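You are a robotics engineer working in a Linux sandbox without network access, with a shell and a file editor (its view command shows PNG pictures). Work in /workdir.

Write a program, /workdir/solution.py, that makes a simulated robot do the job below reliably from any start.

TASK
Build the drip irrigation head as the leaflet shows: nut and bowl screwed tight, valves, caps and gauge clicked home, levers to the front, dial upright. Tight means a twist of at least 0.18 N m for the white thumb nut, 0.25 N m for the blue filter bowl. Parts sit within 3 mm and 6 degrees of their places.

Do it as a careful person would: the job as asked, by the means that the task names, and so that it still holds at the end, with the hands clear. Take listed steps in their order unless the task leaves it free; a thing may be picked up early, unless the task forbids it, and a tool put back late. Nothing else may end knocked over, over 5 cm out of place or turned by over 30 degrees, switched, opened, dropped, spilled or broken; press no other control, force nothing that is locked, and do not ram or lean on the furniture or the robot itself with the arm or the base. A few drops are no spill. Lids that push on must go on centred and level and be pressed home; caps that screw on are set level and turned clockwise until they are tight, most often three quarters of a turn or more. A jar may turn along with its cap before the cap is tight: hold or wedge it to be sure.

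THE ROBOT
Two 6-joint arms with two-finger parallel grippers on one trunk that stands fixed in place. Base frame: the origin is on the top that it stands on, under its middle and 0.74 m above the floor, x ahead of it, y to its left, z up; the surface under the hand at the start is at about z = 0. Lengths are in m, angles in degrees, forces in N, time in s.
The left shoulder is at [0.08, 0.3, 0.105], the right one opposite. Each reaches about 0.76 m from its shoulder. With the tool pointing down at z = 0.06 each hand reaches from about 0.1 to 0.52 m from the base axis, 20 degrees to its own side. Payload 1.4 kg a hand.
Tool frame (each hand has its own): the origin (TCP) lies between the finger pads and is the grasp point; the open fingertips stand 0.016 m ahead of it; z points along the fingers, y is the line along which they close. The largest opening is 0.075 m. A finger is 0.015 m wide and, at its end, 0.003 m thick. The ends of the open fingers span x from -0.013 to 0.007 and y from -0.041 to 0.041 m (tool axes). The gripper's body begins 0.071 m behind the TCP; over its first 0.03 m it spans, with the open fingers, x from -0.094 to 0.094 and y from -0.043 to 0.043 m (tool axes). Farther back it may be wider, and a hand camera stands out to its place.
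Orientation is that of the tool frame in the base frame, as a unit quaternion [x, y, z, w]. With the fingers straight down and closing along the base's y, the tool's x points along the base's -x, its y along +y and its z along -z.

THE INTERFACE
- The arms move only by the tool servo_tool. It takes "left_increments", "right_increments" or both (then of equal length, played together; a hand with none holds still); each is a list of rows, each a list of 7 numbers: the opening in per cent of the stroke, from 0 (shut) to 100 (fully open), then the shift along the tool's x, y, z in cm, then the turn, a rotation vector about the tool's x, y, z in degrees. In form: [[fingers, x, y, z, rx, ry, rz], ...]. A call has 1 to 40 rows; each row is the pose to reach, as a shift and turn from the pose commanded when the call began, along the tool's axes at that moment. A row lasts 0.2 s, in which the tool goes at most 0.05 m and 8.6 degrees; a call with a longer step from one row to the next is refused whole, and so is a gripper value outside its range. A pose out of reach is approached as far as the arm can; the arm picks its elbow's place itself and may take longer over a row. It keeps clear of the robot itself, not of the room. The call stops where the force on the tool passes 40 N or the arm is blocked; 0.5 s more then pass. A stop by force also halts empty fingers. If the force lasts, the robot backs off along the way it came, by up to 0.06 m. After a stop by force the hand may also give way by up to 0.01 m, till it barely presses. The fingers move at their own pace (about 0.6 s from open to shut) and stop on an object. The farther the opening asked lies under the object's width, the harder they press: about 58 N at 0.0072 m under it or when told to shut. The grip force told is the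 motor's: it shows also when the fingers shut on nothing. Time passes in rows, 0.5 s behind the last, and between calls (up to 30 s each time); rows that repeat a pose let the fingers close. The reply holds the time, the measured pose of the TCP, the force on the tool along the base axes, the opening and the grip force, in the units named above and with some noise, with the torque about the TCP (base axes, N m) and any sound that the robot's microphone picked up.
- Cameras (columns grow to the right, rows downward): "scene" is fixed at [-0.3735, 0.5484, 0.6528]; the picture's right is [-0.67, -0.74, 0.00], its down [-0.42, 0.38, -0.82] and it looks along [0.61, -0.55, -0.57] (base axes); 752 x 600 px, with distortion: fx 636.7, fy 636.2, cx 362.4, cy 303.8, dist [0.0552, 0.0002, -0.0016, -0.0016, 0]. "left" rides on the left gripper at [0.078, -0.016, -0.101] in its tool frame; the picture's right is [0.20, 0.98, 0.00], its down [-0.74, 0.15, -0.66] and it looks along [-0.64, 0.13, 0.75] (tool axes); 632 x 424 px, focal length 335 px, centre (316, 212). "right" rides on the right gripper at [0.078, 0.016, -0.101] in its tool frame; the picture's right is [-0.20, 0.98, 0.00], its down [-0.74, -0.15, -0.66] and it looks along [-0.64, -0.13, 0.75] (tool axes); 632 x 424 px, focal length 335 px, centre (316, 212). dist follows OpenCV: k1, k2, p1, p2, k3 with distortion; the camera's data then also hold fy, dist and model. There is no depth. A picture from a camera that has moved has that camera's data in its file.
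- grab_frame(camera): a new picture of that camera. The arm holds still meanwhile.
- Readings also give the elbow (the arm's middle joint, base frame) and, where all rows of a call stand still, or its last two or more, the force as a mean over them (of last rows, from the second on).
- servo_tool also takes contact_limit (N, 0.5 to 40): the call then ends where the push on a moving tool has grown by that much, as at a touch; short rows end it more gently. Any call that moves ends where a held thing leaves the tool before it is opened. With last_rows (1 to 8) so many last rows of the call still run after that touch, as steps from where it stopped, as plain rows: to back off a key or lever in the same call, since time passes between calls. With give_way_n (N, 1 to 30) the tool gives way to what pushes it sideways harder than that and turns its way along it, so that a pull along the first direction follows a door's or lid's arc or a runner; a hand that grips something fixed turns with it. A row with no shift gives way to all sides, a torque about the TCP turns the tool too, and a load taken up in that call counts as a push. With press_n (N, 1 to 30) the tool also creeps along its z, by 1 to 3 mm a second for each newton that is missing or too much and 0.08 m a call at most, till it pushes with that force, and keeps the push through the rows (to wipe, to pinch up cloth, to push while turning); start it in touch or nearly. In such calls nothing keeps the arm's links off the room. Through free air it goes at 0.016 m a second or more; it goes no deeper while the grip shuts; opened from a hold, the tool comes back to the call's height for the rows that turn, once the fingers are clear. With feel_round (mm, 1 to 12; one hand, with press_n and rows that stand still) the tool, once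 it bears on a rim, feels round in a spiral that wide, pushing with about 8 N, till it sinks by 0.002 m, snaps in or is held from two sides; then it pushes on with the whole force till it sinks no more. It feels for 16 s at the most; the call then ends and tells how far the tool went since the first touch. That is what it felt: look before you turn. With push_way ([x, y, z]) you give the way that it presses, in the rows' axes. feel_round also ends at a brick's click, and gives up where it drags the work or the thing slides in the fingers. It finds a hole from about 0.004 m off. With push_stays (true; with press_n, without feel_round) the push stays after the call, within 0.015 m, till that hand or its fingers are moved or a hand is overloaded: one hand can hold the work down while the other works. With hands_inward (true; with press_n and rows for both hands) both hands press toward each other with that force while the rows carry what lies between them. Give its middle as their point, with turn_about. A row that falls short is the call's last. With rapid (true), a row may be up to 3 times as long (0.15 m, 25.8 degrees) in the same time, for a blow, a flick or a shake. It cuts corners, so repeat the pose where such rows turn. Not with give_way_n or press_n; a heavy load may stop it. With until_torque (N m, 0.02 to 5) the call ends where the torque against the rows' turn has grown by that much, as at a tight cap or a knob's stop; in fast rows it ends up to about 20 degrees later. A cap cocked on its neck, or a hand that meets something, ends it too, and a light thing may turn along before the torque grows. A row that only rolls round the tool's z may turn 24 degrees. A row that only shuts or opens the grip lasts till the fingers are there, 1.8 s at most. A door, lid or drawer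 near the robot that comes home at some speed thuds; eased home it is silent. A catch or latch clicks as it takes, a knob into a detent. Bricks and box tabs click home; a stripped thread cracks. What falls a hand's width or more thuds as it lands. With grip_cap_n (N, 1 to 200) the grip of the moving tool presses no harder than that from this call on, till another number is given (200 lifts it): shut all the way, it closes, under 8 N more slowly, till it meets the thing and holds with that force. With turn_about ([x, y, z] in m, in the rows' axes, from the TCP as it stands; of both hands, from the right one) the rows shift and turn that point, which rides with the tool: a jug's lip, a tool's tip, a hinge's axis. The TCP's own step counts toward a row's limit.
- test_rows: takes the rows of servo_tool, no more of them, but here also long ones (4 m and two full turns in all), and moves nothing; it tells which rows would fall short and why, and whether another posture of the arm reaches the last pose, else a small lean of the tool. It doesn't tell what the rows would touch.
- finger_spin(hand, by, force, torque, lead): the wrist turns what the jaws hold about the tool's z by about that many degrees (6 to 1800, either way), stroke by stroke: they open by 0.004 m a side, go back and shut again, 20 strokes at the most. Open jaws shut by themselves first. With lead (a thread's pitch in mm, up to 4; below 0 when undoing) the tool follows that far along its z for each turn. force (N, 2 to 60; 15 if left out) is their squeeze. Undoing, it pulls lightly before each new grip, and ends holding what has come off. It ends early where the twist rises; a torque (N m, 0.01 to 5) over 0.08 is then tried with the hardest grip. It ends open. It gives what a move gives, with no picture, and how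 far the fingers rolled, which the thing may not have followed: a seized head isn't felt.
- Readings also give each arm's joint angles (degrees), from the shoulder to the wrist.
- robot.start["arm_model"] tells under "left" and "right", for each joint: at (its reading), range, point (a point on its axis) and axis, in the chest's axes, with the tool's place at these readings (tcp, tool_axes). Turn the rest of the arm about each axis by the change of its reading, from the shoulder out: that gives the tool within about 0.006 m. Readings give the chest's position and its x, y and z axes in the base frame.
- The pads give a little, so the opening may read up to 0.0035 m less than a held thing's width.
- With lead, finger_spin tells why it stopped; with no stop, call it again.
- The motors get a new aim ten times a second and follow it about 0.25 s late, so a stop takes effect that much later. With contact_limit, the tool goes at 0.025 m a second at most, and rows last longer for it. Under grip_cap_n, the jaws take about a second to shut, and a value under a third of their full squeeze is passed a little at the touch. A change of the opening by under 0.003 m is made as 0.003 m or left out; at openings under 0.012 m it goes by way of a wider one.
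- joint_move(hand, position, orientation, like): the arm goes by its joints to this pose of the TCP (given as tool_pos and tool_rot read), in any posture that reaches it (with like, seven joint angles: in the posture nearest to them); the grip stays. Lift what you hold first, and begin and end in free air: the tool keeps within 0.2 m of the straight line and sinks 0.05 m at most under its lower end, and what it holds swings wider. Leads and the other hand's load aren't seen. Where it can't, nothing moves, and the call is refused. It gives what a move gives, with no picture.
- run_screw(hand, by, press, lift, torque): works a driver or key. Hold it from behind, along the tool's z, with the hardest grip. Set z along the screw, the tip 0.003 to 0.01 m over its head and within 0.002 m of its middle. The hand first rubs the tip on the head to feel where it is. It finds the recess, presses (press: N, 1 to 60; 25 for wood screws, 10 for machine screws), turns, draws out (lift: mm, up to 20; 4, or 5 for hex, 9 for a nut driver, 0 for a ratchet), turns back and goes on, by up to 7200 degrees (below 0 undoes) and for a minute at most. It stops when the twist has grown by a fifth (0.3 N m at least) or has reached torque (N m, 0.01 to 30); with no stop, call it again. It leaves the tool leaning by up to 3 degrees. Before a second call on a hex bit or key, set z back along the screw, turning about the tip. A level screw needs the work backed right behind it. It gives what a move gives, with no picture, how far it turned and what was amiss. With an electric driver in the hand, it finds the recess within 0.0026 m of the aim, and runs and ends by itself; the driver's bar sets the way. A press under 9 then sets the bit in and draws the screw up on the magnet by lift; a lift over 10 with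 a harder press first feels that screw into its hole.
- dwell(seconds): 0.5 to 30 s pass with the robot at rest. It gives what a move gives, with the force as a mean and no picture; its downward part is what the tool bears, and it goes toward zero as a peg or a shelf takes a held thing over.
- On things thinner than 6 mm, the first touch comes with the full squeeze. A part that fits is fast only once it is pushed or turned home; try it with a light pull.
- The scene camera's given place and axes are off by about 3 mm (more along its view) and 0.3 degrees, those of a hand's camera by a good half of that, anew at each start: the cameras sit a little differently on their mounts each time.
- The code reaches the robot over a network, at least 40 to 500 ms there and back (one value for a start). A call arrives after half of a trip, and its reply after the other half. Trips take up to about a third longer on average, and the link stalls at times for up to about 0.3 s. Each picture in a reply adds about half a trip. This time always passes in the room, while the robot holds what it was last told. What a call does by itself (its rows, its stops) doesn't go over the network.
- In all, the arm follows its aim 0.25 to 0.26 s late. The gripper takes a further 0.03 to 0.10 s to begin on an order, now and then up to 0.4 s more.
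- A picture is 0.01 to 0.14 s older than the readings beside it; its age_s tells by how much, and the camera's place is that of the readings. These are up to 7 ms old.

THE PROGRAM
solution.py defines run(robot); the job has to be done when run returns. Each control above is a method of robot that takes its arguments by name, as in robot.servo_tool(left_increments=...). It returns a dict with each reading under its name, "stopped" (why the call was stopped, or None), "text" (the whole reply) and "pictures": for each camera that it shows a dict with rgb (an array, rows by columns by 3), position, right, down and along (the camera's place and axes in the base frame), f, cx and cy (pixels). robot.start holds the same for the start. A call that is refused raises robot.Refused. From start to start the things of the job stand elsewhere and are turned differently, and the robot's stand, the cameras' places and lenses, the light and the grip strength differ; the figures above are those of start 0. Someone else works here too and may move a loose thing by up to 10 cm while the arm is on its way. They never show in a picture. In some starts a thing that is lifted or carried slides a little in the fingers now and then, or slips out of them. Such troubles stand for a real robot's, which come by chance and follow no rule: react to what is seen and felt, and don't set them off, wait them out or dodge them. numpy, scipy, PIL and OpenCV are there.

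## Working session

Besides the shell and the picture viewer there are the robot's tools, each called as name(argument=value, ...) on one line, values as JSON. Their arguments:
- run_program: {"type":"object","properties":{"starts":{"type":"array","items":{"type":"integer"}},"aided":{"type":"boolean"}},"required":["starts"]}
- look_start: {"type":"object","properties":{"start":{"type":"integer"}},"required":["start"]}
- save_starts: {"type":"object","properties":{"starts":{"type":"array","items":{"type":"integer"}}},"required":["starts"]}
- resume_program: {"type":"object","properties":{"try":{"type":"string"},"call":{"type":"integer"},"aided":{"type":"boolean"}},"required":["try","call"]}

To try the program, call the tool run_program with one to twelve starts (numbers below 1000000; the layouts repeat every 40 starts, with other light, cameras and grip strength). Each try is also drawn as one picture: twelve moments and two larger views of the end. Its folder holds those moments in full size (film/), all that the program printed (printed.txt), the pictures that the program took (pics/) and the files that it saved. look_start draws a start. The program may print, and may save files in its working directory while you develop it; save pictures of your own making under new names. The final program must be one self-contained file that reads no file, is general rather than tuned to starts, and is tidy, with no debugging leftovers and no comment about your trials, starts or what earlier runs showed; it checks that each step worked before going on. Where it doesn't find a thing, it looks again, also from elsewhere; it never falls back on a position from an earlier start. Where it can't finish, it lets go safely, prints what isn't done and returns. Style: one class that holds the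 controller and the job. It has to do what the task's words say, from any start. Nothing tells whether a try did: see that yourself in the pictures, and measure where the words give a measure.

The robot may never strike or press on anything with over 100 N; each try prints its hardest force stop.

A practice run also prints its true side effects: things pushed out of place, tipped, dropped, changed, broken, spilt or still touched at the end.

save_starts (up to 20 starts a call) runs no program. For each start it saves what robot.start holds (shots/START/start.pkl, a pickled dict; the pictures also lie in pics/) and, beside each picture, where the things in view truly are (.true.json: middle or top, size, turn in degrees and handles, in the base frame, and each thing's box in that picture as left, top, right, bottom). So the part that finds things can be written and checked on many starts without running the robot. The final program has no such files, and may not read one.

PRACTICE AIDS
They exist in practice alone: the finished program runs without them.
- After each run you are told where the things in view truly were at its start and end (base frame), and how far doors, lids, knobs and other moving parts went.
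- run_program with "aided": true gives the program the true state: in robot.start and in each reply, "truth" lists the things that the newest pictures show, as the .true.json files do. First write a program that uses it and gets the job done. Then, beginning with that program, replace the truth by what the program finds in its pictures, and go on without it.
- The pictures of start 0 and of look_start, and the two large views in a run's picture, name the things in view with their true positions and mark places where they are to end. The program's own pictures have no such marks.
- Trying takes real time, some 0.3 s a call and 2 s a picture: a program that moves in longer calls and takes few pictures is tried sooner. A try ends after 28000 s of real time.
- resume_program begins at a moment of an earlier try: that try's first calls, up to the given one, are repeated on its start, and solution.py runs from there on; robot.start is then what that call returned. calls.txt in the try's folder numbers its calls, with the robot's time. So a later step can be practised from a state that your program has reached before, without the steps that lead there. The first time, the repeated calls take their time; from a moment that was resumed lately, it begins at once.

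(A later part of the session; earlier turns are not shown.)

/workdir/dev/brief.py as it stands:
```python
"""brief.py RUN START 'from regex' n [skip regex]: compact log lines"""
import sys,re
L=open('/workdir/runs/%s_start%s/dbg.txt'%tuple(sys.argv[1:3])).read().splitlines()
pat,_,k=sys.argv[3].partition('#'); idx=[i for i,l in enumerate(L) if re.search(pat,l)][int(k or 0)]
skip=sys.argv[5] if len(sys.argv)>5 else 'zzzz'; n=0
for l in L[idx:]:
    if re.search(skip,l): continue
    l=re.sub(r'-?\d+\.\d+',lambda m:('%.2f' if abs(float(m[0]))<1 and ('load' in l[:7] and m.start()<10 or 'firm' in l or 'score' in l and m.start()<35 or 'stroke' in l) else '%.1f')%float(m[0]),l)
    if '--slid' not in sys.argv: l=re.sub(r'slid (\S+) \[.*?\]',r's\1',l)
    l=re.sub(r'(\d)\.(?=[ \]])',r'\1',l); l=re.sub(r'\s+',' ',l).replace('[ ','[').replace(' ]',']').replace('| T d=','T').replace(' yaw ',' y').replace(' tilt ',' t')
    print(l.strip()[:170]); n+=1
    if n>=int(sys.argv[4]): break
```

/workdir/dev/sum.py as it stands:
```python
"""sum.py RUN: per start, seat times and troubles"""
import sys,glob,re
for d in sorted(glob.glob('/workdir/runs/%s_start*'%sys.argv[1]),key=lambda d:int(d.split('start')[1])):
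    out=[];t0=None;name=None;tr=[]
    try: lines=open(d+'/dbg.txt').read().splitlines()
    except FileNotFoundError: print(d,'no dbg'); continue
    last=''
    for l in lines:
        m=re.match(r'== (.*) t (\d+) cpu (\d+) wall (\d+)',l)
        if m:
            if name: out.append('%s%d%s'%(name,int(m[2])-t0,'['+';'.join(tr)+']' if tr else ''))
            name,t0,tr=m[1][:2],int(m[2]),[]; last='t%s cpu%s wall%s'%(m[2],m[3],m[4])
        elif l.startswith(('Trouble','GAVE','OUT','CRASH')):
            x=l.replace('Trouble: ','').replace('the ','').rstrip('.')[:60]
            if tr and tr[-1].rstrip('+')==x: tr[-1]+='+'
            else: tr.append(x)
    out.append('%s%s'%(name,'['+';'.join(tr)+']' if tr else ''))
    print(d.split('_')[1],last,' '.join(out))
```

```bash
cd /workdir && python3 dev/sum.py 030 | cut -c1-1100
```

```text
start84 t1444 cpu35 wall1553 ri105 pa50 pa49 pa40 pa60[pack is not where it was seen] nu335 bo205 ga108 ca60 re88[red valve slipped out of fingers;right arm fell short+++++++++++++++;GAVE UP red valve;right arm fell short+++] bl39[right arm fell short++++++++++++++++;GAVE UP blue valve;right arm fell short+++] ye39[right arm fell short++++++++++++++++;GAVE UP yellow valve;right arm fell short+++] gr40[right arm fell short++++++++++++++++;GAVE UP green valve;right arm fell short+++] he40[right arm fell short++++++++++++++++;GAVE UP head;right arm fell short+++] he39[right arm fell short++++++++++++++++;GAVE UP head;right arm fell short+++] he40[right arm fell short++++++++++++++++;GAVE UP head;right arm fell short+++] he39[right arm fell short++++++++++++++++;GAVE UP head;right arm fell short+++] en[right arm fell short+++]
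start90 t1847 cpu70 wall2378 ri140 pa55 pa55 pa62 pa70 nu335 bo243 ga167 ca51 re60 bl50 ye55 gr49 he44 he47 he106 he170[head is not where it was seen] en
start93 t1311 cpu36 wall1950 ri37 pa42 pa45 pa41 pa45 nu357 bo200 ga51 ca48 re39 bl41 ye48 gr46 he58 he49 he37 he55 en
start95 t1828 cpu78 wall2230 ri59 pa47[left arm fell short] pa48 pa79[left arm fell short++++;GAVE UP pack] pa117[left arm fell short;pack does not sit right;pack is not where it was seen] nu312 bo209 ga91 ca37 re42 bl43 ye118[yellow valve slipped out of fingers;fingers stand on something at yellow valve+++;GAVE UP yellow valve] gr57 he57 he49 he343[head is not where it was seen+;head did not click home++;GAVE UP head] he52 en
start97 t1497 cpu70 wall2048 ri71 pa46 pa41 pa44 pa47 nu347 bo253 ga92 ca44 re47 bl40 ye36 gr38 he48 he39 he37 he149[head does not stay in view] en
start99 t1478 cpu49 wall1989 ri34 pa40 pa39 pa48 pa42 nu294 bo191 ga80 ca43 re47[left arm was held up on its way] bl43 ye119 gr50 he51 he52 he47 he182[head is not where it was seen;head cannot be gripped where it lies] en
start100 t1852 cpu98 wall2163 ri40 pa42 pa36 pa38 pa44 nu334 bo238 ga44 ca44 re50 bl45 ye42 gr42 he48 he51 he209[head is not where it was seen+++;head cannot be gripped where it lies;GAVE UP head] he431[no head is to be seen++;head cannot be gripped where it lies;no head is to be seen;GAVE UP head] en
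start102 t1555 cpu78 wall2177 ri52 pa43 pa44 pa54 pa41 nu307 bo220 ga42 ca47[left arm fell short] re49 bl39 ye66 gr41 he51 he49 he88 he228[head does not stay in view+] en
start103 t1490 cpu71 wall1987 ri40 pa40 pa56[pack is not where it was seen] pa43 pa47 nu297 bo192 ga39 ca47 re47 bl44 ye36 gr38 he48 he187[head is not where it was seen;head does not come down to its place] he63[right arm fell short+;robot refused a move (it found no way there; nothing moved)+;right arm was held up on its way;right arm fell short+;GAVE UP head] he165[head does not come down to its place;head is not where it was seen;head does not come down to its place] en
start107 t1385 cpu41 wall2040 ri56 pa41 pa39 pa76[fingers did not close on pack (gap 0 mm);pack is not where it was seen] pa37 nu330 bo236 ga46 ca35 re52 bl43 ye40 gr88 he42 he50 he48 he49 en
start108 t1380 cpu47 wall1804 ri62 pa44 pa41 pa41 pa43 nu340[fingers did not close on nut (gap 39 mm)] bo212 ga53 ca47 re47 bl37 ye44 gr39 he50 he41 he44 he58[head cannot be gripped where it lies++++;GAVE UP head] en
start118 t855 cpu33 wall1128 ri39 pa39 pa42 pa46 pa45 nu298 bo251 ga31[gauge cannot be put anywhere as it is held++++;GAVE UP gauge;gauge cannot be put anywhere as it is held+++] en[gauge cannot be put anywhere as it is held+++]
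```

```bash
cd /workdir && cat src/40_job.py
```

```text
# ---------------------------------------------------------------- the controller and the job

class Trouble(Exception):
    """A step that did not work."""


class Assembler:
    """Drives both arms, keeps a picture of the bench and works through the leaflet."""

    def __init__(self, robot):
        self.robot = robot
        self.random = np.random.default_rng(1)
        self.arms = [self.make_arm("left", 1), self.make_arm("right", -1)]
        self.bench = None
        self.leaflet = joined()
        self.seats = []
        self.parts = []
        self.grasps = {kind.name: grasps_of(kind) for kind in KINDS}
        self.busy = self.arms[0]
        self.last_seen = None
        self.trying = None
        self.failed = []
        self.places_used = []
        self.snaps = 0
        self.read(robot.start)
        for arm in self.arms:
            arm.aim = arm.q.copy()

    # ------------------------------------------------------------ readings and the arms' true places

    def make_arm(self, name, side):
        start = self.robot.start
        shoulder = np.array(start["arm_model"][name]["point"])
        base = np.array(start["chest position"]) + np.r_[shoulder[0, :2], shoulder[1, 2]]
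        tool = pose(start[name + "_tool_pos"], Rotation.from_quat(start[name + "_tool_rot"]).as_matrix())
        view = make_view(start["pictures"][name])
        view.screens = hand_screens(tool, STROKE)
        view.window = cv2.erode(np.uint8(~hidden_by(view, joined())), np.ones((41, 41)), borderValue=0)
        return SimpleNamespace(
            name=name, side=side, base=base, mount=inverse(tool) @ view.pose, first_view=view,
            errors=np.zeros(len(ERROR_SPREAD)), doubt=spread(ERROR_SPREAD), sightings=[], local=None,
            q=None, aim=None, lags=np.outer([-1, 1], FRICTION), way=np.zeros(6), play=np.zeros(6),
            gap=STROKE, opening=STROKE, load=None)

    def read(self, reply):
        """Takes in the readings; the tool's pose refines the coarser joint angles."""
        weights = np.r_[[1 / (0.1 * MM)] * 3, [1 / (0.06 * DEG)] * 3]
        for arm in self.arms:
            angles = np.delete(reply[arm.name + "_joint angles"], 2) - np.array([0, 0, 0, 0, 90, 0])
            q = angles * DEG * [-arm.side, 1, 1, 1, -arm.side, -arm.side]
            tool = pose(reply[arm.name + "_tool_pos"], Rotation.from_quat(reply[arm.name + "_tool_rot"]).as_matrix())
            slopes = weights[:, None] * jacobian(arm.base, q)
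            miss = weights * twist_between(forward(arm.base, q)[0], tool)
            q = q + np.linalg.solve(slopes.T @ slopes + np.eye(6) / (0.035 * DEG) ** 2, slopes.T @ miss)
            if arm.q is not None:
                arm.play = np.clip(arm.play + (q - arm.q) / BACKLASH, -1, 1)
            arm.q, arm.gap = q, reply[arm.name + "_finger_gap"]
            arm.force = np.array(reply[arm.name + "_ft_force"])  # dev
            arm.push, arm.twist = reply[arm.name + "_ft_force"][2], reply[arm.name + "_wrist_torque"][2]
        self.snaps += "snap" in str(reply.get("heard"))
        self.truth = reply.get("truth")  # dev
        return reply

    def versus(self, kind, p):  # dev
        return versus(self, kind, p)  # dev
  # dev
    @staticmethod
    def correction(arm, q):
        """The change of frame from the plain model to the truth, with what the last picture has added."""
        stand = motion(arm.base, arm.errors[24:30])
        if arm.local is None:
            return stand
        away = length((np.reshape(q, (-1, 6))[0] - arm.local.q) * [1.5, 1.5, 1.5, 1, 1, 1])
        return motion(arm.local.pivot, arm.local.twist * np.exp(-(away / 0.9) ** 2)) @ stand

    def tool_of(self, arm, q=None):
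        """Where the tool truly is, now or at those joint readings."""
        q = arm.q if q is None else q
        return self.correction(arm, q) @ forward(arm.base, true_angles(arm.errors, q, arm.play))[0]

    def angles_for(self, arm, tools):
        """The joint readings at which the tool truly is at those poses."""
        q = backward(arm.base, tools)
        for _ in range(2):
            plain = backward(arm.base, inverse(self.correction(arm, q)) @ tools)
            q = plain - (true_angles(arm.errors, q, arm.play) - q)
        return q

    # ------------------------------------------------------------ room to move

    def other(self, arm):
        return self.arms[arm is self.arms[0]]

    def frame(self):
        """The robot's mast and the feet of its arms."""
        stands = [motion(arm.base, arm.errors[24:30]) for arm in self.arms]
        feet = [apply(stand, arm.base * [1, 1, 0]) * [1, 1, 0] for stand, arm in zip(stands, self.arms)]
        middle = np.mean(feet, 0) - self.arms[0].base * X
        return joined(placed(MAST, pose(middle)), *[placed(ARM_FOOT, pose(foot)) for foot in feet])

    @staticmethod
    def arm_solids(arm, q):
        """The arm's links and then its hand."""
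        stand = motion(arm.base, arm.errors[24:30])
        tool, points, _ = forward(arm.base, true_angles(arm.errors, q, arm.play))
        links = [beam(points[k] - 0.04 * unit(points[k + 1] - points[k]),
                      points[k + 1] + 0.04 * unit(points[k + 1] - points[k]), radius)
                 for k, radius in ((1, 52), (2, 60), (3, 62))]
        return placed(joined(*links, placed(HAND, tool)), stand)

    def fixed_solids(self):
        fitted = [placed(part.kind.shape, part.pose) for part in self.parts if part.fitted]
        return joined(placed(FIXTURES, self.bench), *fitted)

    def loose_parts(self, kind=None):
        return [part for part in self.parts if not part.fitted and (kind is None or part.kind is kind)]

    def loose_solids(self, but=None):
        return joined(*[placed(part.kind.shape, part.pose) for part in self.loose_parts() if part is not but])

    def obstacles(self, arm, but=None, parked=False):
        """All that the arm has to keep clear of, with the other arm where it is or as it is when parked."""
        other = self.other(arm)
        things = joined() if self.bench is None else joined(self.fixed_solids(), self.loose_solids(but), self.leaflet)
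        return joined(things, self.frame(), self.arm_solids(other, parked_posture(other) if parked else other.q))

    def rooms(self, arm, q, solids, gap=None, load=None, floor=0.0):
        """Distance from each ball of the arm, in each of the postures, to the solids, the bench and itself."""
        q = np.reshape(q, (-1, 6))
        tools, points, _ = forward(arm.base, true_angles(arm.errors, q, arm.play))
        stand = motion(arm.base, arm.errors[24:30])
        hand = hand_balls(arm.gap if gap is None else gap, arm.side)
        hand = hand if load is None else np.vstack([hand, load])
        links, link_radii = link_balls(apply(stand, points))
        centres = np.concatenate([apply(stand @ tools, hand[:, :3]), links], 1)
        room = distance_to(solids, centres.reshape(-1, 3)).reshape(centres.shape[:2])
        room = np.minimum(room, centres[..., 2] - floor)
        near, points = centres[:, :len(hand)], apply(stand, points)
        upper, offset = (points[:, 2] - points[:, 1])[:, None], near - points[:, None, 1]
        along = np.clip((offset * upper).sum(-1, keepdims=True) / LINKS[1, 2] ** 2, 0, 1)
        own = length(offset - along * upper) - np.where(hand[:, 0] > 0.015, 0.046, 0.06)
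        foot = placed(FOOT_GUARD, stand @ pose(arm.base * [1, 1, 0]))
        own = np.minimum(own, distance_to(foot, near.reshape(-1, 3)).reshape(own.shape))
        room[:, :len(hand)] = np.minimum(room[:, :len(hand)], own)
        return room - np.r_[hand[:, 3], link_radii]

    def route(self, arm, goal):
        """Postures that lead to the goal through free air, if possible high over all that stands on the bench."""
        solids = self.obstacles(arm)
        load = None if arm.load is None else load_balls(arm.load.kind, arm.load.grasp)
        gap = max(arm.gap, arm.opening)
        ends = np.array([arm.q, goal])
        end_room = self.rooms(arm, ends, solids, gap, load, 0.03).min(1)
        end_points = forward(arm.base, ends)[0][:, :3, 3]

        def shortfall(path):
            corners = np.array([arm.q] + path)
            steps = np.concatenate([np.linspace(a, b, 2 + int(np.abs(b - a).max() / (2.5 * DEG)))
                                    for a, b in zip(corners, corners[1:])])
            points = forward(arm.base, steps)[0][:, :3, 3]
            away = points[:, None] - end_points
            wanted = np.minimum((end_room - 0.002 + 0.2 * length(away)).min(1), 0.025)
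            height = np.minimum((end_points[:, 2] - 0.015 + length(away[..., :2])).min(1), 0.17)
            return max((wanted - self.rooms(arm, steps, solids, gap, load, 0.03).min(1)).max(),
                       0.02 * (height - points[:, 2]).max())

        paths = [[goal]] + [[raised(arm.q, a * DEG), raised(goal, b * DEG), goal] for a, b in
                            ((8, 8), (18, 18), (8, 25), (25, 8), (30, 30), (45, 45))]
        for _ in range(40):
            vias = [raised(q, self.random.uniform(0, 45) * DEG) + self.random.normal(0, 15 * DEG, 6) for q in ends]
            paths.append([*np.clip(vias, *EASY_RANGE), goal])
        least = np.inf, None
        for path in paths:
            missing = shortfall(path)
            if missing <= 0:
                return path
            least = min(least, (missing, path), key=lambda pair: pair[0])
        if least[0] > 0.01:
            raise Trouble("there is no free way for the %s arm" % arm.name)
        return least[1]

    # ------------------------------------------------------------ moving

    def order(self, control, **arguments):
        try:
            return self.read(getattr(self.robot, control)(**arguments))
        except self.robot.Refused as refusal:
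            raise Trouble("the robot refused a move (%s)" % refusal) from refusal

    def drive(self, arm, aims, pace=1.0, hold=1, **options):
        """Plays joint aims as rows of the tool, and returns the last reply."""
        steps, last = [], arm.aim
        for aim in np.clip(aims, LOWEST - 0.8 * DEG, HIGHEST + 0.8 * DEG):
            tools = forward(arm.base, np.linspace(last, aim, 9))[0]
            twists = twist_between(tools[:-1], tools[1:])
            rows = 8 * max(length(twists[:, :3]).max() / 0.044, length(twists[:, 3:]).max() / (8 * DEG))
            steps += list(np.linspace(last, aim, 2 + int(rows / pace))[1:])
            last = aim
        steps += [last] * hold
        for first in range(0, len(steps), 40):
            chunk = np.array(steps[first:first + 40])
            moves = inverse(forward(arm.base, arm.aim)[0]) @ forward(arm.base, chunk)[0]
            rows = np.c_[np.full(len(chunk), 100 * arm.opening / STROKE), moves[:, :3, 3] * 100,
                         turn_vector(moves[:, :3, :3]) / DEG]
            reply = self.order("servo_tool", **{arm.name + "_increments": rows.tolist()}, **options)
            arm.aim = chunk[-1]
            self.robot.note("aim", arm=arm.name, aim=arm.aim, q=arm.q, way=arm.way)  # dev
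            if reply["stopped"] or reply.get("heard"): print("    !", reply["t"], reply["stopped"], reply.get("heard"), arm.force)  # dev
            if reply["stopped"]:
                arm.aim, arm.way = arm.q.copy(), np.zeros(6)
            if arm.load is not None and arm.gap < 0.4 * arm.load.gap:
                name, arm.load, self.last_seen = arm.load.kind.name, None, self.tool_of(arm)[:3, 3] * [1, 1, 0]
                raise Trouble("the %s slipped out of the fingers" % name)
            if reply["stopped"]:
                break
            if "out of reach" in reply["text"]:
                self.resume_control(arm)
                raise Trouble("the %s arm fell short" % arm.name)
        return reply

    def follow(self, arm, path, pace=1.0, hold=1, touching=False, **options):
        """Goes through the postures, leading each joint by as much as its friction holds it back."""
        aims, start, last, lead, turned_at = [], arm.q, arm.q, arm.aim - arm.q, arm.q
        for q in path:
            moving = np.abs(q - last) > 0.03 * DEG
            way = np.where(moving, np.sign(q - last), arm.way)
            turned_at = np.where(way != arm.way, last, turned_at)
            new_lead = np.where(moving, np.where(way > 0, arm.lags[1], arm.lags[0]), lead)
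            if np.abs(q - last).max() < 15 * DEG and np.abs(new_lead - lead).max() > 0.4 * DEG:
                aims.append(last + new_lead)
            aims.append(q + new_lead)
            last, lead, arm.way = q, new_lead, way
        reply = self.drive(arm, aims, pace, hold, **options)
        moved = (arm.q - turned_at) * arm.way
        arm.play = np.where(moved > 2 * BACKLASH, arm.way, arm.play)
        if not touching and not reply["stopped"]:
            lag = np.clip((arm.aim - arm.q) * arm.way, 0.2 * FRICTION, 2.6 * FRICTION) * arm.way
            running = moved > np.where(turned_at == start, 0.25, 3) * DEG
            for row, sign in enumerate((-1, 1)):
                learnt = (arm.way == sign) & (running | (np.abs(lag) > np.abs(arm.lags[row])))
                arm.lags[row] = np.where(learnt, lag, arm.lags[row])
        return reply

    def travel(self, arm, goal, opening=None):
        """Goes to that posture through free air. Fingers that are to open wider are first drawn clear."""
        if opening is not None:
            gaps = np.arange(opening, arm.gap, -0.004)
            if any(self.rooms(arm, arm.q, self.obstacles(arm), gap).min() < 0.004 for gap in gaps):
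                self.draw_back(arm)
            arm.opening = opening
        reply = self.follow(arm, self.route(arm, goal), hold=2)
        if reply["stopped"] or np.abs(arm.q - goal).max() > 6 * DEG:
            raise Trouble("the %s arm was held up on its way" % arm.name)

    def line_to(self, arm, goal, point, start=None):
        """Postures that take the tool's point straight to where the goal has it."""
        start = (self.tool_of(arm) if start is None else start) @ pose(point)
        twist = twist_between(start, goal @ pose(point))
        count = 1 + int(max(length(twist[:3]) / 0.012, length(twist[3:]) / (4 * DEG)))
        return [self.leaning(arm, nudged(start, twist * (k + 1) / count) @ pose(-point), point) for k in range(count)]

    def glide(self, arm, goal, point=PADS, pace=0.35, touching=False):
        reply = self.follow(arm, self.line_to(arm, goal, point), pace, 2, touching)
        if reply["stopped"] and not touching:
            raise Trouble("the %s hand ran into something" % arm.name)

    def with_elbow_still(self, arm, q, point, place):
        """The posture near q that has the tool's point at that place.

        A joint at rest sticks and then jumps. With the elbow still, these jumps don't throw the tool aside.
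        """
        q = q.copy()
        for _ in range(3):
            now = apply(self.tool_of(arm, q), point)
            q[[0, 1, 3]] += np.linalg.solve(jacobian(arm.base, q, now)[:3, [0, 1, 3]], place - now)
< truncated lines 278-308 >
...step) != arm.way)
            arm.way = np.where(turned, np.sign(step), arm.way)
            lead = np.where(turned, 0.8 * np.where(step > 0, arm.lags[1], arm.lags[0]), arm.aim - arm.q)
            self.drive(arm, [arm.q + step + lead], hold=2)
        self.robot.note("miss", miss=place - apply(self.tool_of(arm), point))  # dev

    def press(self, arm, rest, point, force):
        """Leads the joints beyond the aim rest by as much as pushes the tool's point down with that force."""
        lead = jacobian(arm.base, arm.q, apply(self.tool_of(arm), point))[:3].T @ (-force * Z) / STIFFNESS
        return self.drive(arm, [rest + lead], 0.25, hold=2)

    def relax(self, arm, hold=1):
        """Takes all push off the tool."""
        self.drive(arm, [arm.q], hold=hold)
        arm.way = np.zeros(6)

    def leaning(self, arm, tool, point):
        """Joint readings that bring the point where that pose has it, with the tool leaning if it has to."""
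        pivot = apply(tool, point)
        axis = np.cross(unit((pivot - arm.base) * [1, 1, 0]), Z)
        q = self.angles_for(arm, np.array([motion(pivot, np.r_[0, 0, 0, lean * DEG * axis]) @ tool
                                           for lean in range(0, 40, 2)]))
        return q[np.argmax(np.minimum(room_in_joints(q), 1.5 * DEG))]

    def set_fingers(self, arm, opening, rows=2, **options):
        arm.opening = float(np.clip(opening, 0, STROKE))
        return self.drive(arm, [arm.aim], hold=rows - 1, **options)

    def resume_control(self, arm):
        """Makes the arm's aim known again, after the robot has moved it in a way of its own."""
        goal = np.clip(arm.q, LOWEST, HIGHEST)
        tool = forward(arm.base, goal)[0]
        self.order("joint_move", hand=arm.name, position=tool[:3, 3].tolist(),
                   orientation=Rotation.from_matrix(tool[:3, :3]).as_quat().tolist())
        arm.aim, arm.way = goal, np.zeros(6)

    # ------------------------------------------------------------ looking

    def aim_view(self, arm, view, camera):
        view.pose = camera
        view.screens = hand_screens(camera @ inverse(nudged(arm.mount, arm.errors[30:])), arm.gap)

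    def look(self, arm):
        """A picture by the hand's camera, whose place is found from the fixtures that it shows."""
        reply = self.robot.grab_frame(camera=arm.name)
        self.truth = reply.get("truth")  # dev
        view = make_view(reply["pictures"][arm.name])
        arm.q = backward(arm.base, view.pose @ inverse(arm.mount))
        guess = self.tool_of(arm) @ nudged(arm.mount, arm.errors[30:])
        pivot = guess[:3, 3] + 0.15 * guess[:3, 2]
        slopes = camera_model(arm, arm.q, arm.play, pivot)[1]
        doubt = 2 * (slopes @ arm.doubt @ slopes.T + UNEXPLAINED)
        self.aim_view(arm, view, guess)
        shape = placed(self.fixed_solids(), pose(-pivot))
        view.robot = joined(self.frame(), self.arm_solids(arm, arm.q)[:1], self.arm_solids(self.other(arm), self.other(arm).q))
        others = joined(self.loose_solids(), view.robot, self.leaflet)
        if arm.load is not None:
            others = joined(others, placed(arm.load.kind.shape, self.tool_of(arm) @ arm.load.grasp))
        reach = 2.5 * view.f * (np.sqrt(np.trace(doubt[3:, 3:])) + np.sqrt(np.trace(doubt[:3, :3])) / 0.25) / 2
        reach = int(np.clip(reach, 6, 66))
        fits = []
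        for roll in (0, -3.5, 3.5) if reach > 30 else (0,):
            start = pose(pivot, turn(roll * DEG * guess[:3, 2]))
            fit = fit_model(view, shape, start, doubt, others, reach, (10, 6, 4, 2.5, 2) if reach > 12 else (4, 2.5, 2))
            fits.append((fit, start))
        fit, start = max(fits, key=lambda pair: pair[0].score)
        view.anchored = fit.score > 0.42 and fit.count > 60 and fit.surprise < 6
        if view.anchored:
            pull = -(fit.information + np.linalg.inv(doubt)) @ fit.drift
            arm.sightings.append((arm.q, arm.play, pivot, pose(pivot) @ inverse(start) @ guess, fit.information, pull))
            calibrate(arm)
            self.aim_view(arm, view, self.tool_of(arm) @ nudged(arm.mount, arm.errors[30:]))
        if not view.anchored or fit.surprise > 3.5: print("    look", arm.name, "score %.2f n %d reach %d surprise %.1f" % (fit.score, fit.count, reach, fit.surprise), "moved", (twist_between(pose(pivot), view.pose @ inverse(guess) @ pose(pivot)) / np.r_[[MM] * 3, [DEG] * 3]).round(1))  # dev
        self.robot.note("look", robot=view.robot, leaflet=self.leaflet, arm=arm.name, camera=view.pose, q=arm.q, play=arm.play, gap=arm.gap, bench=self.bench, tool=self.tool_of(arm), score=fit.score, anchored=view.anchored, sighting=arm.sightings[-1] if view.anchored else None, load=None if arm.load is None else (arm.load.kind.name, arm.load.grasp), parts=[(p.kind.name, p.pose, p.fitted) for p in self.parts])  # dev
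        return view

    def surroundings(self, view, but=None):
        """All that the view may show beside that part."""
        return joined(self.fixed_solids(), self.loose_solids(but), view.robot, self.leaflet)

    def viewpoints(self, arm, points):
        """Postures high over the bench, and which of the points the camera sees well from each."""
        q = self.random.uniform(np.array([-115, -35, 45, 35, -35, -110]) * DEG,
                                np.array([115, 45, 125, 86, 35, 110]) * DEG, (12000, 6))
        tools = forward(arm.base, q)[0]
        cameras = tools @ arm.mount
        keep = (tools[:, 2, 3] > 0.2) & (cameras[:, 2, 3] < 0.42) & (cameras[:, 2, 2] < -0.45)
        keep &= (arm.side * tools[:, 1, 3] > -0.05) & (np.abs(tools[:, 1, 3] - self.bench[1, 3]) < 0.7)
        q, cameras = q[keep], cameras[keep]
        keep = self.rooms(arm, q, self.obstacles(arm, parked=True), STROKE).min(1) > 0.03
        q, cameras = q[keep], cameras[keep]
        local = apply(inverse(cameras), points)
        view = arm.first_view
        seen = sample(view.window, project(view, apply(view.pose, local))) > 0
        return q, seen & (length(local) < 0.48) & (cameras[:, None, 2, 3] > 0.58 * length(local))

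    def visit(self, arm, q):
        """Looks from that posture, with open fingers and the other arm out of the way."""
        self.take_over(arm)
        self.travel(arm, q, STROKE)
        return self.look(arm)

    def look_at(self, arm, point):
        """Looks at the point from close by and aslant."""
        ways = about(2, SPINS)[:, None] @ about(1, np.array([180, 170, 160]) * DEG)
        q = self.angles_for(arm, (pose(point, ways) @ pose([0.04, 0, -0.12])).reshape(-1, 4, 4))
        cramped = (room_in_joints(q) < 3 * DEG) | (self.rooms(arm, q, self.obstacles(arm), STROKE).min(1) < 0.008)
        return self.visit(arm, q[np.argmin(length(q - arm.q) + 9 * cramped + self.random.uniform(0, 0.5, len(q)))])

    def take_over(self, arm):
        """Leaves the bench to this arm."""
        self.busy, other = arm, self.other(arm)
        if np.abs(other.q - parked_posture(other)).max() > 5 * DEG:
            self.travel(other, parked_posture(other))

    # ------------------------------------------------------------ getting its bearings

    def scene_view(self, reply):
        view = make_view(reply["pictures"]["scene"])
        view.robot = joined(self.frame(), *[self.arm_solids(arm, arm.q) for arm in self.arms])
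        return view

    def find_bench(self):
        """Finds the manifold, with the rack and the ring's stand, and the leaflet in the scene camera's pictures."""
        views = [self.scene_view(self.robot.start)]
        for arm in self.arms:
            self.follow(arm, [raised(arm.q, 15 * DEG)])
        seeds = [pose([0.26, y, 0]) for y in np.arange(-0.35, 0.36, 0.14)]
        doubt = spread([0.01, 0.01, 0.002], [0.3 * DEG, 0.3 * DEG, 2 * DEG])
        for swing in (55, 5, 95, 30):
            for arm in self.arms:
                self.travel(arm, parked_posture(arm, swing * DEG))
            views.append(self.scene_view(self.robot.grab_frame(camera="scene")))
            fits = [search_bench(view, FIXTURES, seeds, (0.12, 0.08), view.robot, doubt) for view in views[-2:]]
            fit = max(fits, key=lambda fit: fit.score * min(fit.count, 300))
            bench = pose(fit.pose[:3, 3] * [1, 1, 0], about(2, turn_vector(fit.pose[:3, :3])[2]))
            place, sure = find_leaflet(views, [hidden_by(view, view.robot) for view in views], fit.pose)
            print("bench %.2f %d leaflet %.2f" % (fit.score, fit.count, sure), place[:2, 3], turn_vector(place[:3, :3])[2] / DEG)  # dev
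            if fit.score > 0.5 and fit.count > 150:
                self.bench, self.leaflet = bench, placed(LEAFLET, bench @ inverse(fit.pose) @ place)
                if sure > 0.15:
                    break
        if self.bench is None:
            raise Trouble("the manifold was not found")
        self.robot.note("bench", bench=self.bench, leaflet=bench @ inverse(fit.pose) @ place, sure=sure)  # dev

    def find_errors(self, arm):
        """Looks at the fixtures from postures that lie far apart, which shows the arm's errors."""
        self.take_over(arm)
        marks = apply(self.bench, np.vstack([lattice([0], np.arange(-0.2, 0.31, 0.04), [0.03]), RACK_HOLES]))
        q, seen = self.viewpoints(arm, marks)
        apart = np.full(len(q), 1.3)
        for attempt in range(12):
            if len(arm.sightings) == 4:
                return
            if attempt in (4, 8) and len(arm.sightings) < 2:
                arm.errors, arm.doubt, arm.sightings, arm.local = 0 * arm.errors, spread(ERROR_SPREAD), [], None
            best = np.argmax(np.minimum(seen.sum(1), 9) / 9 + 0.5 * apart - 0.1 * length(q - arm.q))
            apart = np.minimum(apart, length(q - q[best]))
            self.visit(arm, q[best])
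        if len(arm.sightings) < 2:
            raise Trouble("the %s hand's camera does not make out the manifold" % arm.name)

    # ------------------------------------------------------------ finding the parts

    def search(self, found, near=None, looks=24):
        """Looks over the bench from ever new places, at first near the point given, until found() holds."""
        if found():
            return True
        spans = [np.arange(low, high, 0.025) for low, high in BENCH_TOP.T]
        points = apply(self.bench, lattice(*spans, [0.015]))
        points = points[distance_to(joined(self.leaflet, self.frame()), points) > 0.01]
        middle, span = (self.bench[:3, 3], 0.45) if near is None else (near, 0.12)
        worth = np.exp(-(length(points - middle) / span) ** 2) + 0.01
        options = [(arm, *self.viewpoints(arm, points)) for arm in self.arms]
        for _ in range(looks):
            merits = [seen @ worth / (3 + length(q - arm.q) + 2 * (arm is not self.busy)) for arm, q, seen in options]
            side = int(merits[1].max(initial=0) > merits[0].max(initial=0))
            (arm, q, seen), best = options[side], merits[side].argmax()
            view = self.visit(arm, q[best])
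            self.take_stock(view)
            worth[seen[best]] *= np.where(in_sight(view, points[seen[best]], joined(view.robot, self.fixed_solids())),
                                          0.03, 0.5)
            seen[best] = False
            if found():
                return True
        return False

    def stations(self, kind):
        """Poses off the bare bench at which a part of that kind may stand, and those that such parts were seen at."""
        stands = [*RING_ON_STAND, *RING_ON_NECK] if kind is RING else pose(RACK_HOLES) if kind.racked else []
        return ([self.bench @ stand for stand in stands] + [part.pose for part in self.loose_parts(kind)]
                + [place.pose for place in self.places_used if place.kind is kind])

    def note_part(self, view, part, fit):
        """Takes over what the fit says of a part; a turn that the view doesn't show stays as it was."""
        same = part.kind is fit.kind and angle_between(part.pose[:3, 2], fit.pose[:3, 2]) < 15 * DEG
        turned = read_turn(view, fit.kind, fit.pose)
        part.turn_known = turned is not None or same and part.turn_known
        part.pose = turned if turned is not None else turned_like(fit.pose, part.pose) if same else fit.pose
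        part.kind, part.quality = fit.kind, fit.quality

    def take_stock(self, view, near=None):
        """Brings the list of loose parts up to date with the view, all over or only round the point near."""
        def wanted(point):
            return near is None or length((point - near)[:2]) < 0.11

        def overlap(one, other):
            return distance_to(placed(one.kind.shape, one.pose), apply(other.pose, other.kind.middle[None]))[0] < 0.004

        known, unknown = self.fixed_solids(), joined(view.robot, self.leaflet)
        weigh_colours(view, self.bench, known, unknown)
        others, expected = joined(known, unknown), []
        for part in self.loose_parts():
            shape = placed(part.kind.shape, part.pose)
            outline = silhouette(view, shape, joined(others, self.loose_solids(but=part)))
            if outline.share > 0.45 and outline.whole > 0.65 and wanted(part.pose[:3, 3]):
                expected.append((part, bare_share(view, outline)))
            elif outline.whole > 0:
                mark_explained(view, shape)
        kinds = [kind for kind in KINDS if any(seat.kind is kind and not seat.done for seat in self.seats)]
        confirmed = []
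        for fit in find_parts(view, kinds, self.stations, others, wanted):
            part = next((part for part in self.loose_parts() if overlap(part, fit) or overlap(fit, part)), None)
            if part is None:
                part = SimpleNamespace(kind=None, pose=fit.pose, fitted=False, quality=0.0, turn_known=False)
                self.parts.append(part)
            if fit.quality * (1 if part.kind is fit.kind else 0.75) > part.quality:
                self.note_part(view, part, fit)
            confirmed.append(part)
        for part, bare in expected:
            if any(part is other for other in confirmed):
                continue
            fit = judge(view, part.kind, part.pose, joined(others, self.loose_solids(but=part)))
            if fit.score > 0.55 and fit.cover > 0.1:
                if fit.quality > part.quality:
                    self.note_part(view, part, fit)
            elif length(part.pose[:3, 3] - view.pose[:3, 3]) < 0.55:
                part.quality *= 0.6
                if bare > 0.6 or part.quality < 0.3:
                    self.forget(part)

    def forget(self, part):
        self.parts = [other for other in self.parts if other is not part]
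        self.last_seen = part.pose[:3, 3] * [1, 1, 0]

    def all_found(self):
        """Whether a part has been seen well for each seat that is still empty."""
        return all(sum(part.quality > 0.9 for part in self.loose_parts(kind))
                   >= sum(seat.kind is kind and not seat.done for seat in self.seats) for kind in KINDS)
```

```bash
cd /workdir && cat src/50_plan.py
```

```text
    # ------------------------------------------------------------ choosing grasps and places

    def make_seats(self):
        """The parts' seats in the leaflet's order.

        Heights are those of a part's foot: where it is to end, where it rests before it is fastened, and where
        it passes the rims on its way down.
        """
        def add(kind, y, home, loose, rims, fastening=None, thread=None):
            def place(final):
                return make_place(kind, self.bench @ pose([0, y * MM, loose * MM]), np.array(rims) * MM, final,
                                  pushed=final and fastening == "push")

            self.seats.append(SimpleNamespace(kind=kind, pose=self.bench @ pose([0, y * MM, home * MM]), done=False,
                                              part=None, loose=place(False), final=place(True), thread=thread))

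        add(RING, FILTER_Y, 50, 68, [])
        for number in range(4):
            add(PACK, FILTER_Y, 72 + 14 * number, 72 + 14 * number, [138, 125])
        add(NUT, FILTER_Y, 128, 135, [138], "screw", SimpleNamespace(pitch=1.2 * MM, grip=9 * MM, twist=0.18))
        add(BOWL, FILTER_Y, 56, 65, [143, 128, 72], "screw", SimpleNamespace(pitch=3 * MM, grip=57 * MM, twist=0.25))
        add(GAUGE, GAUGE_Y, 44, 46, [58], "push")
        add(CAP, FILTER_Y, 155, 158, [167], "push")
        for colour, y in SOCKET_Y.items():
            add(VALVES[colour], y, 44, 46, [58], "push")
        for y in SOCKET_Y.values():
            add(HEAD, y, 100, 102, [112], "push")

    def free_spots(self, part, reach=0.0):
        """Clear spots on the bench that suit the one arm, the other, or both."""
        points = apply(self.bench, lattice(*[np.arange(low + 0.12, high - 0.1, 0.025) for low, high in BENCH_TOP.T], [0]))
        solids = joined(self.fixed_solids(), self.loose_solids(but=part), self.leaflet, self.frame())
        room = np.minimum(distance_to(solids, points + 0.012 * Z, 0.1), distance_to(solids, points + 0.1 * Z, 0.12) - 0.015)
        strain = np.array([(length((points - arm.base)[:, :2]) - 0.29) ** 2 for arm in self.arms])
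        spots = []
        for weights in ((1, 0), (0, 1), (1, 1)) * 2:
            best = np.argmin(weights @ strain - 0.6 * room)
            if room[best] > 0.02 + max(part.kind.width / 2, reach):
                spots.append(points[best])
            room = np.where(length(points - points[best]) < 0.08, 0, room)
        return spots

    def spare_places(self, part, lying, drop=0.0):
        """Places where the part can be put down, upright or lying, to be gripped anew; it is let go that high over them."""
        kind = part.kind
        if kind is RING:
            return [] if lying else [make_place(kind, self.bench @ pose(RING_STAND + 0.002 * Z), drop=drop)]
        if lying:
            rest = next(rest for rest in kind.rests if abs(rest[2, 2]) < 0.1)
            return [make_place(kind, pose(spot, about(2, yaw)) @ rest, drop=drop)
                    for spot in self.free_spots(part, 0.55 * kind.height) for yaw in SPINS[::2]]
        stands = apply(self.bench, RACK_HOLES if kind.racked else RACK_TOPS)
        room = distance_to(self.loose_solids(but=part), stands + 0.01 * Z)
        if kind.racked:
            return [make_place(kind, pose(hole), [0.022], drop=drop) for hole in stands[room > 0.012]]
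        stands = stands[room > kind.width / 2 + 0.004] if kind is not BOWL else []
        return [make_place(kind, pose(spot), drop=drop) for spot in (*self.free_spots(part), *stands)]

    def grasp_costs(self, arm, part, place, grasps):
        """What speaks against holding the part at that place, and just above it, by each of the grasps."""
        kind, tools = part.kind, (place.pose @ grasps).reshape(-1, 4, 4)
        costs = np.full(len(tools), np.inf)
        lean = np.arccos(-tools[:, 2, 2].clip(-1, 1))
        chosen = np.nonzero((lean < (26 if place.pushed else 61) * DEG) & (np.abs(tools[:, 2, 1]) < 0.3))[0]
        stages = np.array([tools[chosen], shifted(tools[chosen], place.rise * Z)])
        near = room_in_joints(backward(arm.base, stages)).min(0) > -6 * DEG
        chosen, stages = chosen[near], stages[:, near]
        if len(chosen):
            solids = self.obstacles(arm, but=part, parked=True)
            if kind is RING:
                solids = solids[length((solids["centre"] - place.pose[:3, 3])[:, :2]) > 0.01]
            q = self.angles_for(arm, stages)
            spare = room_in_joints(q).min(0)
            rooms = self.rooms(arm, q, solids, min(kind.width + 0.012, STROKE), floor=-0.001)
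            rooms = rooms.reshape(q.shape[:2] + (-1,)).min(0)
            rooms[:, FINGERTIP_BALLS:] -= 0.002
            cost = 2 * np.maximum(1 - spare / (7 * DEG), 0) ** 2 + 0.3 * (np.maximum(1 - rooms / 0.012, 0) ** 2).sum(1)
            cost += (lean[chosen] / ((14 if place.pushed else 40) * DEG)) ** 2 + (tools[chosen, 2, 1] / 0.15) ** 2
            cost += 0.15 * (q[0, :, 5] / (90 * DEG)) ** 2 + (length(stages[0, :, :2, 3] - arm.base[:2]) / 0.45) ** 4
            for failed in self.failed:
                away = twist_between(failed, stages[0])
                cost += 3 * np.exp(-(length(away[:, :3]) / 0.025) ** 2 - (length(away[:, 3:]) / (20 * DEG)) ** 2)
            if kind is RING and place.final:
                outward = unit((place.pose[:3, 3] - arm.base) * [1, 1, 0])
                cost += 1 + (stages[0, :, :3, 3] - place.pose[:3, 3]) @ outward / 0.026
            lack = np.max([-3 * rooms[:, :FINGERTIP_BALLS].min(1) / MM, -rooms.min(1) / MM, 6 * (1 - spare / DEG), 0 * spare], 0)
            costs[chosen] = np.where(lack < 4.5, cost + 3 * np.minimum(lack, 1) + 3 * lack, np.inf)
        return costs.reshape(grasps.shape[:-2])

    def turn_away(self, arm, tools, settled):
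        """What it costs to bring the hand round to those poses; more so once it has had its look."""
        turned = length(twist_between(self.tool_of(arm), tools.reshape(-1, 4, 4))[:, 3:]).reshape(tools.shape[:-2])
        if arm is not self.busy:
            return 0 * turned + (3 if settled else 0.8)
        return np.minimum(turned / (30 * DEG), 3) if settled else 0.1 * turned

    def plan(self, part, seat, settled=False):
        """The arm and the grasp with which the part's cheapest way to its seat begins.

        Each of the places that it may pass through gets the cost from there on, for each turn of the part.
        """
        kind = part.kind
        grasps, own = self.grasps[kind.name]
        here = make_place(kind, part.pose)
        first = np.array([self.grasp_costs(arm, part, here, grasps) + own + self.turn_away(arm, part.pose @ grasps, settled)
                          for arm in self.arms])
        places = [seat.final]
        if kind is RING and length(part.pose[:3, 3] - apply(self.bench, RING_STAND)) > 0.007:
            places = []
        tables, total, to_go = [], first + np.inf, None
        for enough, *spares in ((9,), (15, False), (24, True), (0, True, 0.006)) if np.isfinite(first.min()) else ():
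            if spares:
                places = places + self.spare_places(part, *spares)
            tables += [[self.grasp_costs(arm, part, place, grasps) for arm in self.arms] for place in places[len(tables):]]
            if not places:
                continue
            turned = np.stack([np.roll(tables, -spin, 2) for spin in range(len(SPINS))], 1)
            barred = np.array([place.barred for place in places])
            final = np.array([[place.final] for place in places])
            to_go = barred + np.where(final, 0, 9 if kind is RING else np.inf)
            for _ in range(4):
                onward = (turned + to_go[..., None, None, None]).min((0, 1))
                again = barred + 4 + (turned + own + onward).min((2, 3, 4))
                to_go = np.where(final, to_go, np.minimum(to_go, again))
            if kind is GAUGE and not part.turn_known:
                onward = (turned + np.where(final, np.inf, to_go)[..., None, None, None]).min((0, 1))
            total = first + onward
            if total.min() < first.min() + enough:
                break
        side, spin, tilt = np.unravel_index(total.argmin(), total.shape)
        return SimpleNamespace(cost=total.min(), arm=self.arms[side], grasp=grasps[spin, tilt], places=places, to_go=to_go)

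    def send_aside(self, part, drop=0.0):
        """Changes the plan for a held part, so that it is put down next, or let go that high over the bench."""
        places = self.spare_places(part, False, drop) + self.spare_places(part, True, drop)
        to_go = [place.barred + 3 * (abs(place.pose[2, 2]) < 0.5) for place in places]
        part.plan = SimpleNamespace(places=places, to_go=np.array(to_go))

    def choose_place(self, arm, settled):
        """The best place for the load as it sits in the fingers, and the pose that it is to rest at."""
        load = arm.load
        grasps = pose(axes=about(2, SPINS)) @ inverse(load.grasp)
        for drop in (None, 0, 0.004, 0.008, 0.012):
            if drop is not None:
                self.send_aside(load, drop)
            places = load.plan.places
            costs = load.plan.to_go + [self.grasp_costs(arm, load, place, grasps)
                                       + self.turn_away(arm, place.pose @ grasps, settled) for place in places]
            if load.kind is GAUGE and not load.turn_known:
                costs[[place.final for place in places]] = np.inf
            if np.isfinite(costs).any():
                number, spin = np.unravel_index(costs.argmin(), costs.shape)
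                return places[number], places[number].pose @ pose(axes=about(2, SPINS[spin]))
        raise Trouble("the %s cannot be put anywhere as it is held" % load.kind.name)
```

```bash
cd /workdir && cat dev/calls.py | head -40; python3 dev/brief.py 030 84 'red valve' 40 | cut -c1-220
```

```text
"""calls.py RUN t0 t1: the calls of a run in that span of robot time"""
import sys,glob,pickle,numpy as np
np.set_printoptions(precision=1,suppress=True,linewidth=200)
L=pickle.load(open(glob.glob('/workdir/runs/%s*/log.pkl'%sys.argv[1])[0],'rb')); t0,t1=map(float,sys.argv[2:4]); t=0; out=[]
for i,(n,kw,r) in enumerate(L):
    if 't' in r:
        if t0<=r['t']<=t1:
            k=[k for k in kw if k.endswith('increments')]
            s='%s%d:%.1f'%(n[0],len(kw[k[0]]) if k else 0,r['t']-t)
            if len(sys.argv)>4 and k:
                a=[x[1] for x in L[i+1:i+2] if x[0]=='note:aim'][0]; nm=k[0].split('_')[0]
                s='%.1f %s q %s lag %s F %s T %s gap %.1f\n'%(r['t'],s,a['q']*57.296,(a['aim']-a['q'])*57.296,r[nm+'_ft_force'],r[nm+'_wrist_torque'][2],r[nm+'_finger_gap']*1e3)
            out.append(s)
        t=r['t']
    elif n=='grab_frame' and t0<=t<=t1: out.append('LOOK')
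print(' '.join(out))
prepared 67.8 ['blue valve', 'red valve', 'yellow valve', 'green valve', 'pack', 'pack', 'pack', 'head', 'gauge', 'cap', 'bowl', 'ring', 'pack', 'nut', 'head', 'head', 'h
== ring t 68 cpu 10 wall 74
seen ring q 3.4 turn_known True T[0 0 -1] y-90 t0 z 12
plan left 0.5 lean 1 change [1.5 -0.6 -2.5 -2.7 0.7 0.7]
at grasp [-0.9 0.6 -1.2 0.1 0.6 -0.1] 2.6
load 0.79 2.8 [-1.3 -0.2 1.4 -1.0 -0.7 -0.2] s0.8 T[0 -0 1] y-89 t2 z 156
to final [274.8 70.4 68] lean 2
down [-1.1 0.9 -1.5 0.3 0.4 -0.1] 1.0 T[-1 -0 -0] y-89 t2 z 67
ring 0.2 0.9 n 114 t28 high 112 z 64.5 T[1 -4 14] y-95 t28 z 46
ring pressed right True [-0.7 5.4 4.1 -0.0 -0.1 -0.4] [-2.2 -8.3 -1.9] T[0 -1 13] y-94 t14 z 54
ring 0.2 0.8 n 146 t14 high 104 z 62.1 T[0 -1 13] y-94 t13 z 54
ring pressed right False [-0.1 2.2 11.1 1 -0.2 0.1] [-2.9 -6.8 1.7] T[0 -1 12] y-94 t11 z 54
harder [0.1 2.4 10.0 0.9 -0.2 0.2] [0.7 -1.3 7.5] T[0 -1 12] y-94 t11 z 54
ring 0.3 0.8 n 144 t11 high 32 z 61.5 T[0 -1 12] y-94 t11 z 54
ring pressed right False [1.2 0.7 4.8 0.5 -0.6 -0.1] [-3.1 -6.6 -1.2] T[0 -1 10] y-93 t10 z 53
ring 0.6 0.7 n 104 t4 high -88 z 50.9 T[1 -0 -0] y-94 t0 z 50
== pack t 173 cpu 12 wall 166
seen pack q 4.1 turn_known True T[-1 -1 0] y-79 t0 z 0
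plan left 1.8 lean 15 change [-0.0 -2.2 3.3 0.5 0.3 0.1]
at grasp [0.2 1.4 -0.1 -1.2 -0.2 0] -0.2
load 0.76 2.6 [-1.0 0.8 0.7 -0.5 -1.8 0.1] s0.8 T[-0 -1 1] y-79 t1 z 154
to final [274.8 70.4 72] lean 14
over rim 138 [1.0 0.1 69.3 -0.9 -1.2 0.1]
sunk 0 [0.0 0.7 57.5 0.3 0.1 0.1] -1.5 T[0 -0 58] y-79 t2 z 129
load 0.83 2.6 [-1.1 0.8 0.9 -0.3 -1.8 0.1] s0.8 T[-0 -0 0] y-79 t0 z 126
over rim 125 [-0.9 0.2 53.8 -1.1 -0.6 0.3]
sunk 0 [0.2 0.0 38.1 -0.1 0.1 0.1] 0.6 T[0 -0 39] y-79 t1 z 110
down [0.2 0.0 38.1 -0.1 0.1 0.1] 2.0 T[0 -0 39] y-79 t1 z 110
down [0.4 0.2 -0.4 -0.1 -0.1 0.1] 4.3 T[0 -0 -0] y-79 t1 z 72
inspect pack score 0.68 n 104 [-0.26 0.5 0.1 0.5 -1.6 -0] T[0 -0 -0] y-79 t0 z 72
== pack t 223 cpu 14 wall 216
seen pack q 4.3 turn_known True T[-1 -0 0] y5 t0 z 0
plan left 1.8 lean 10 change [-1.1 0.5 -2.4 0.4 -0.3 -0.0]
at grasp [0.4 0.4 -0.6 -0.2 0.1 0.1] -0.4
load 0.76 2.4 [-1.1 0.7 0.6 -0.3 -1.7 0.0] s0.8 T[-1 -0 1] y5 t1 z 149
to final [274.8 70.4 86] lean 8
over rim 138 [0.4 -0.8 58.2 -1.5 -1.3 -0.3]
sunk 0 [-0.4 0.4 44.9 0.1 0.1 -0.2] -0.9 T[0 -0 -14] y-79 t0 z 72
load 0.76 2.5 [-1.1 0.6 0.7 -0.3 -2.1 0.0] s0.8 T[-0 0 1] y4 t0 z 129
over rim 125 [0.3 0.3 42.5 -1.6 -1.3 -0]
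```

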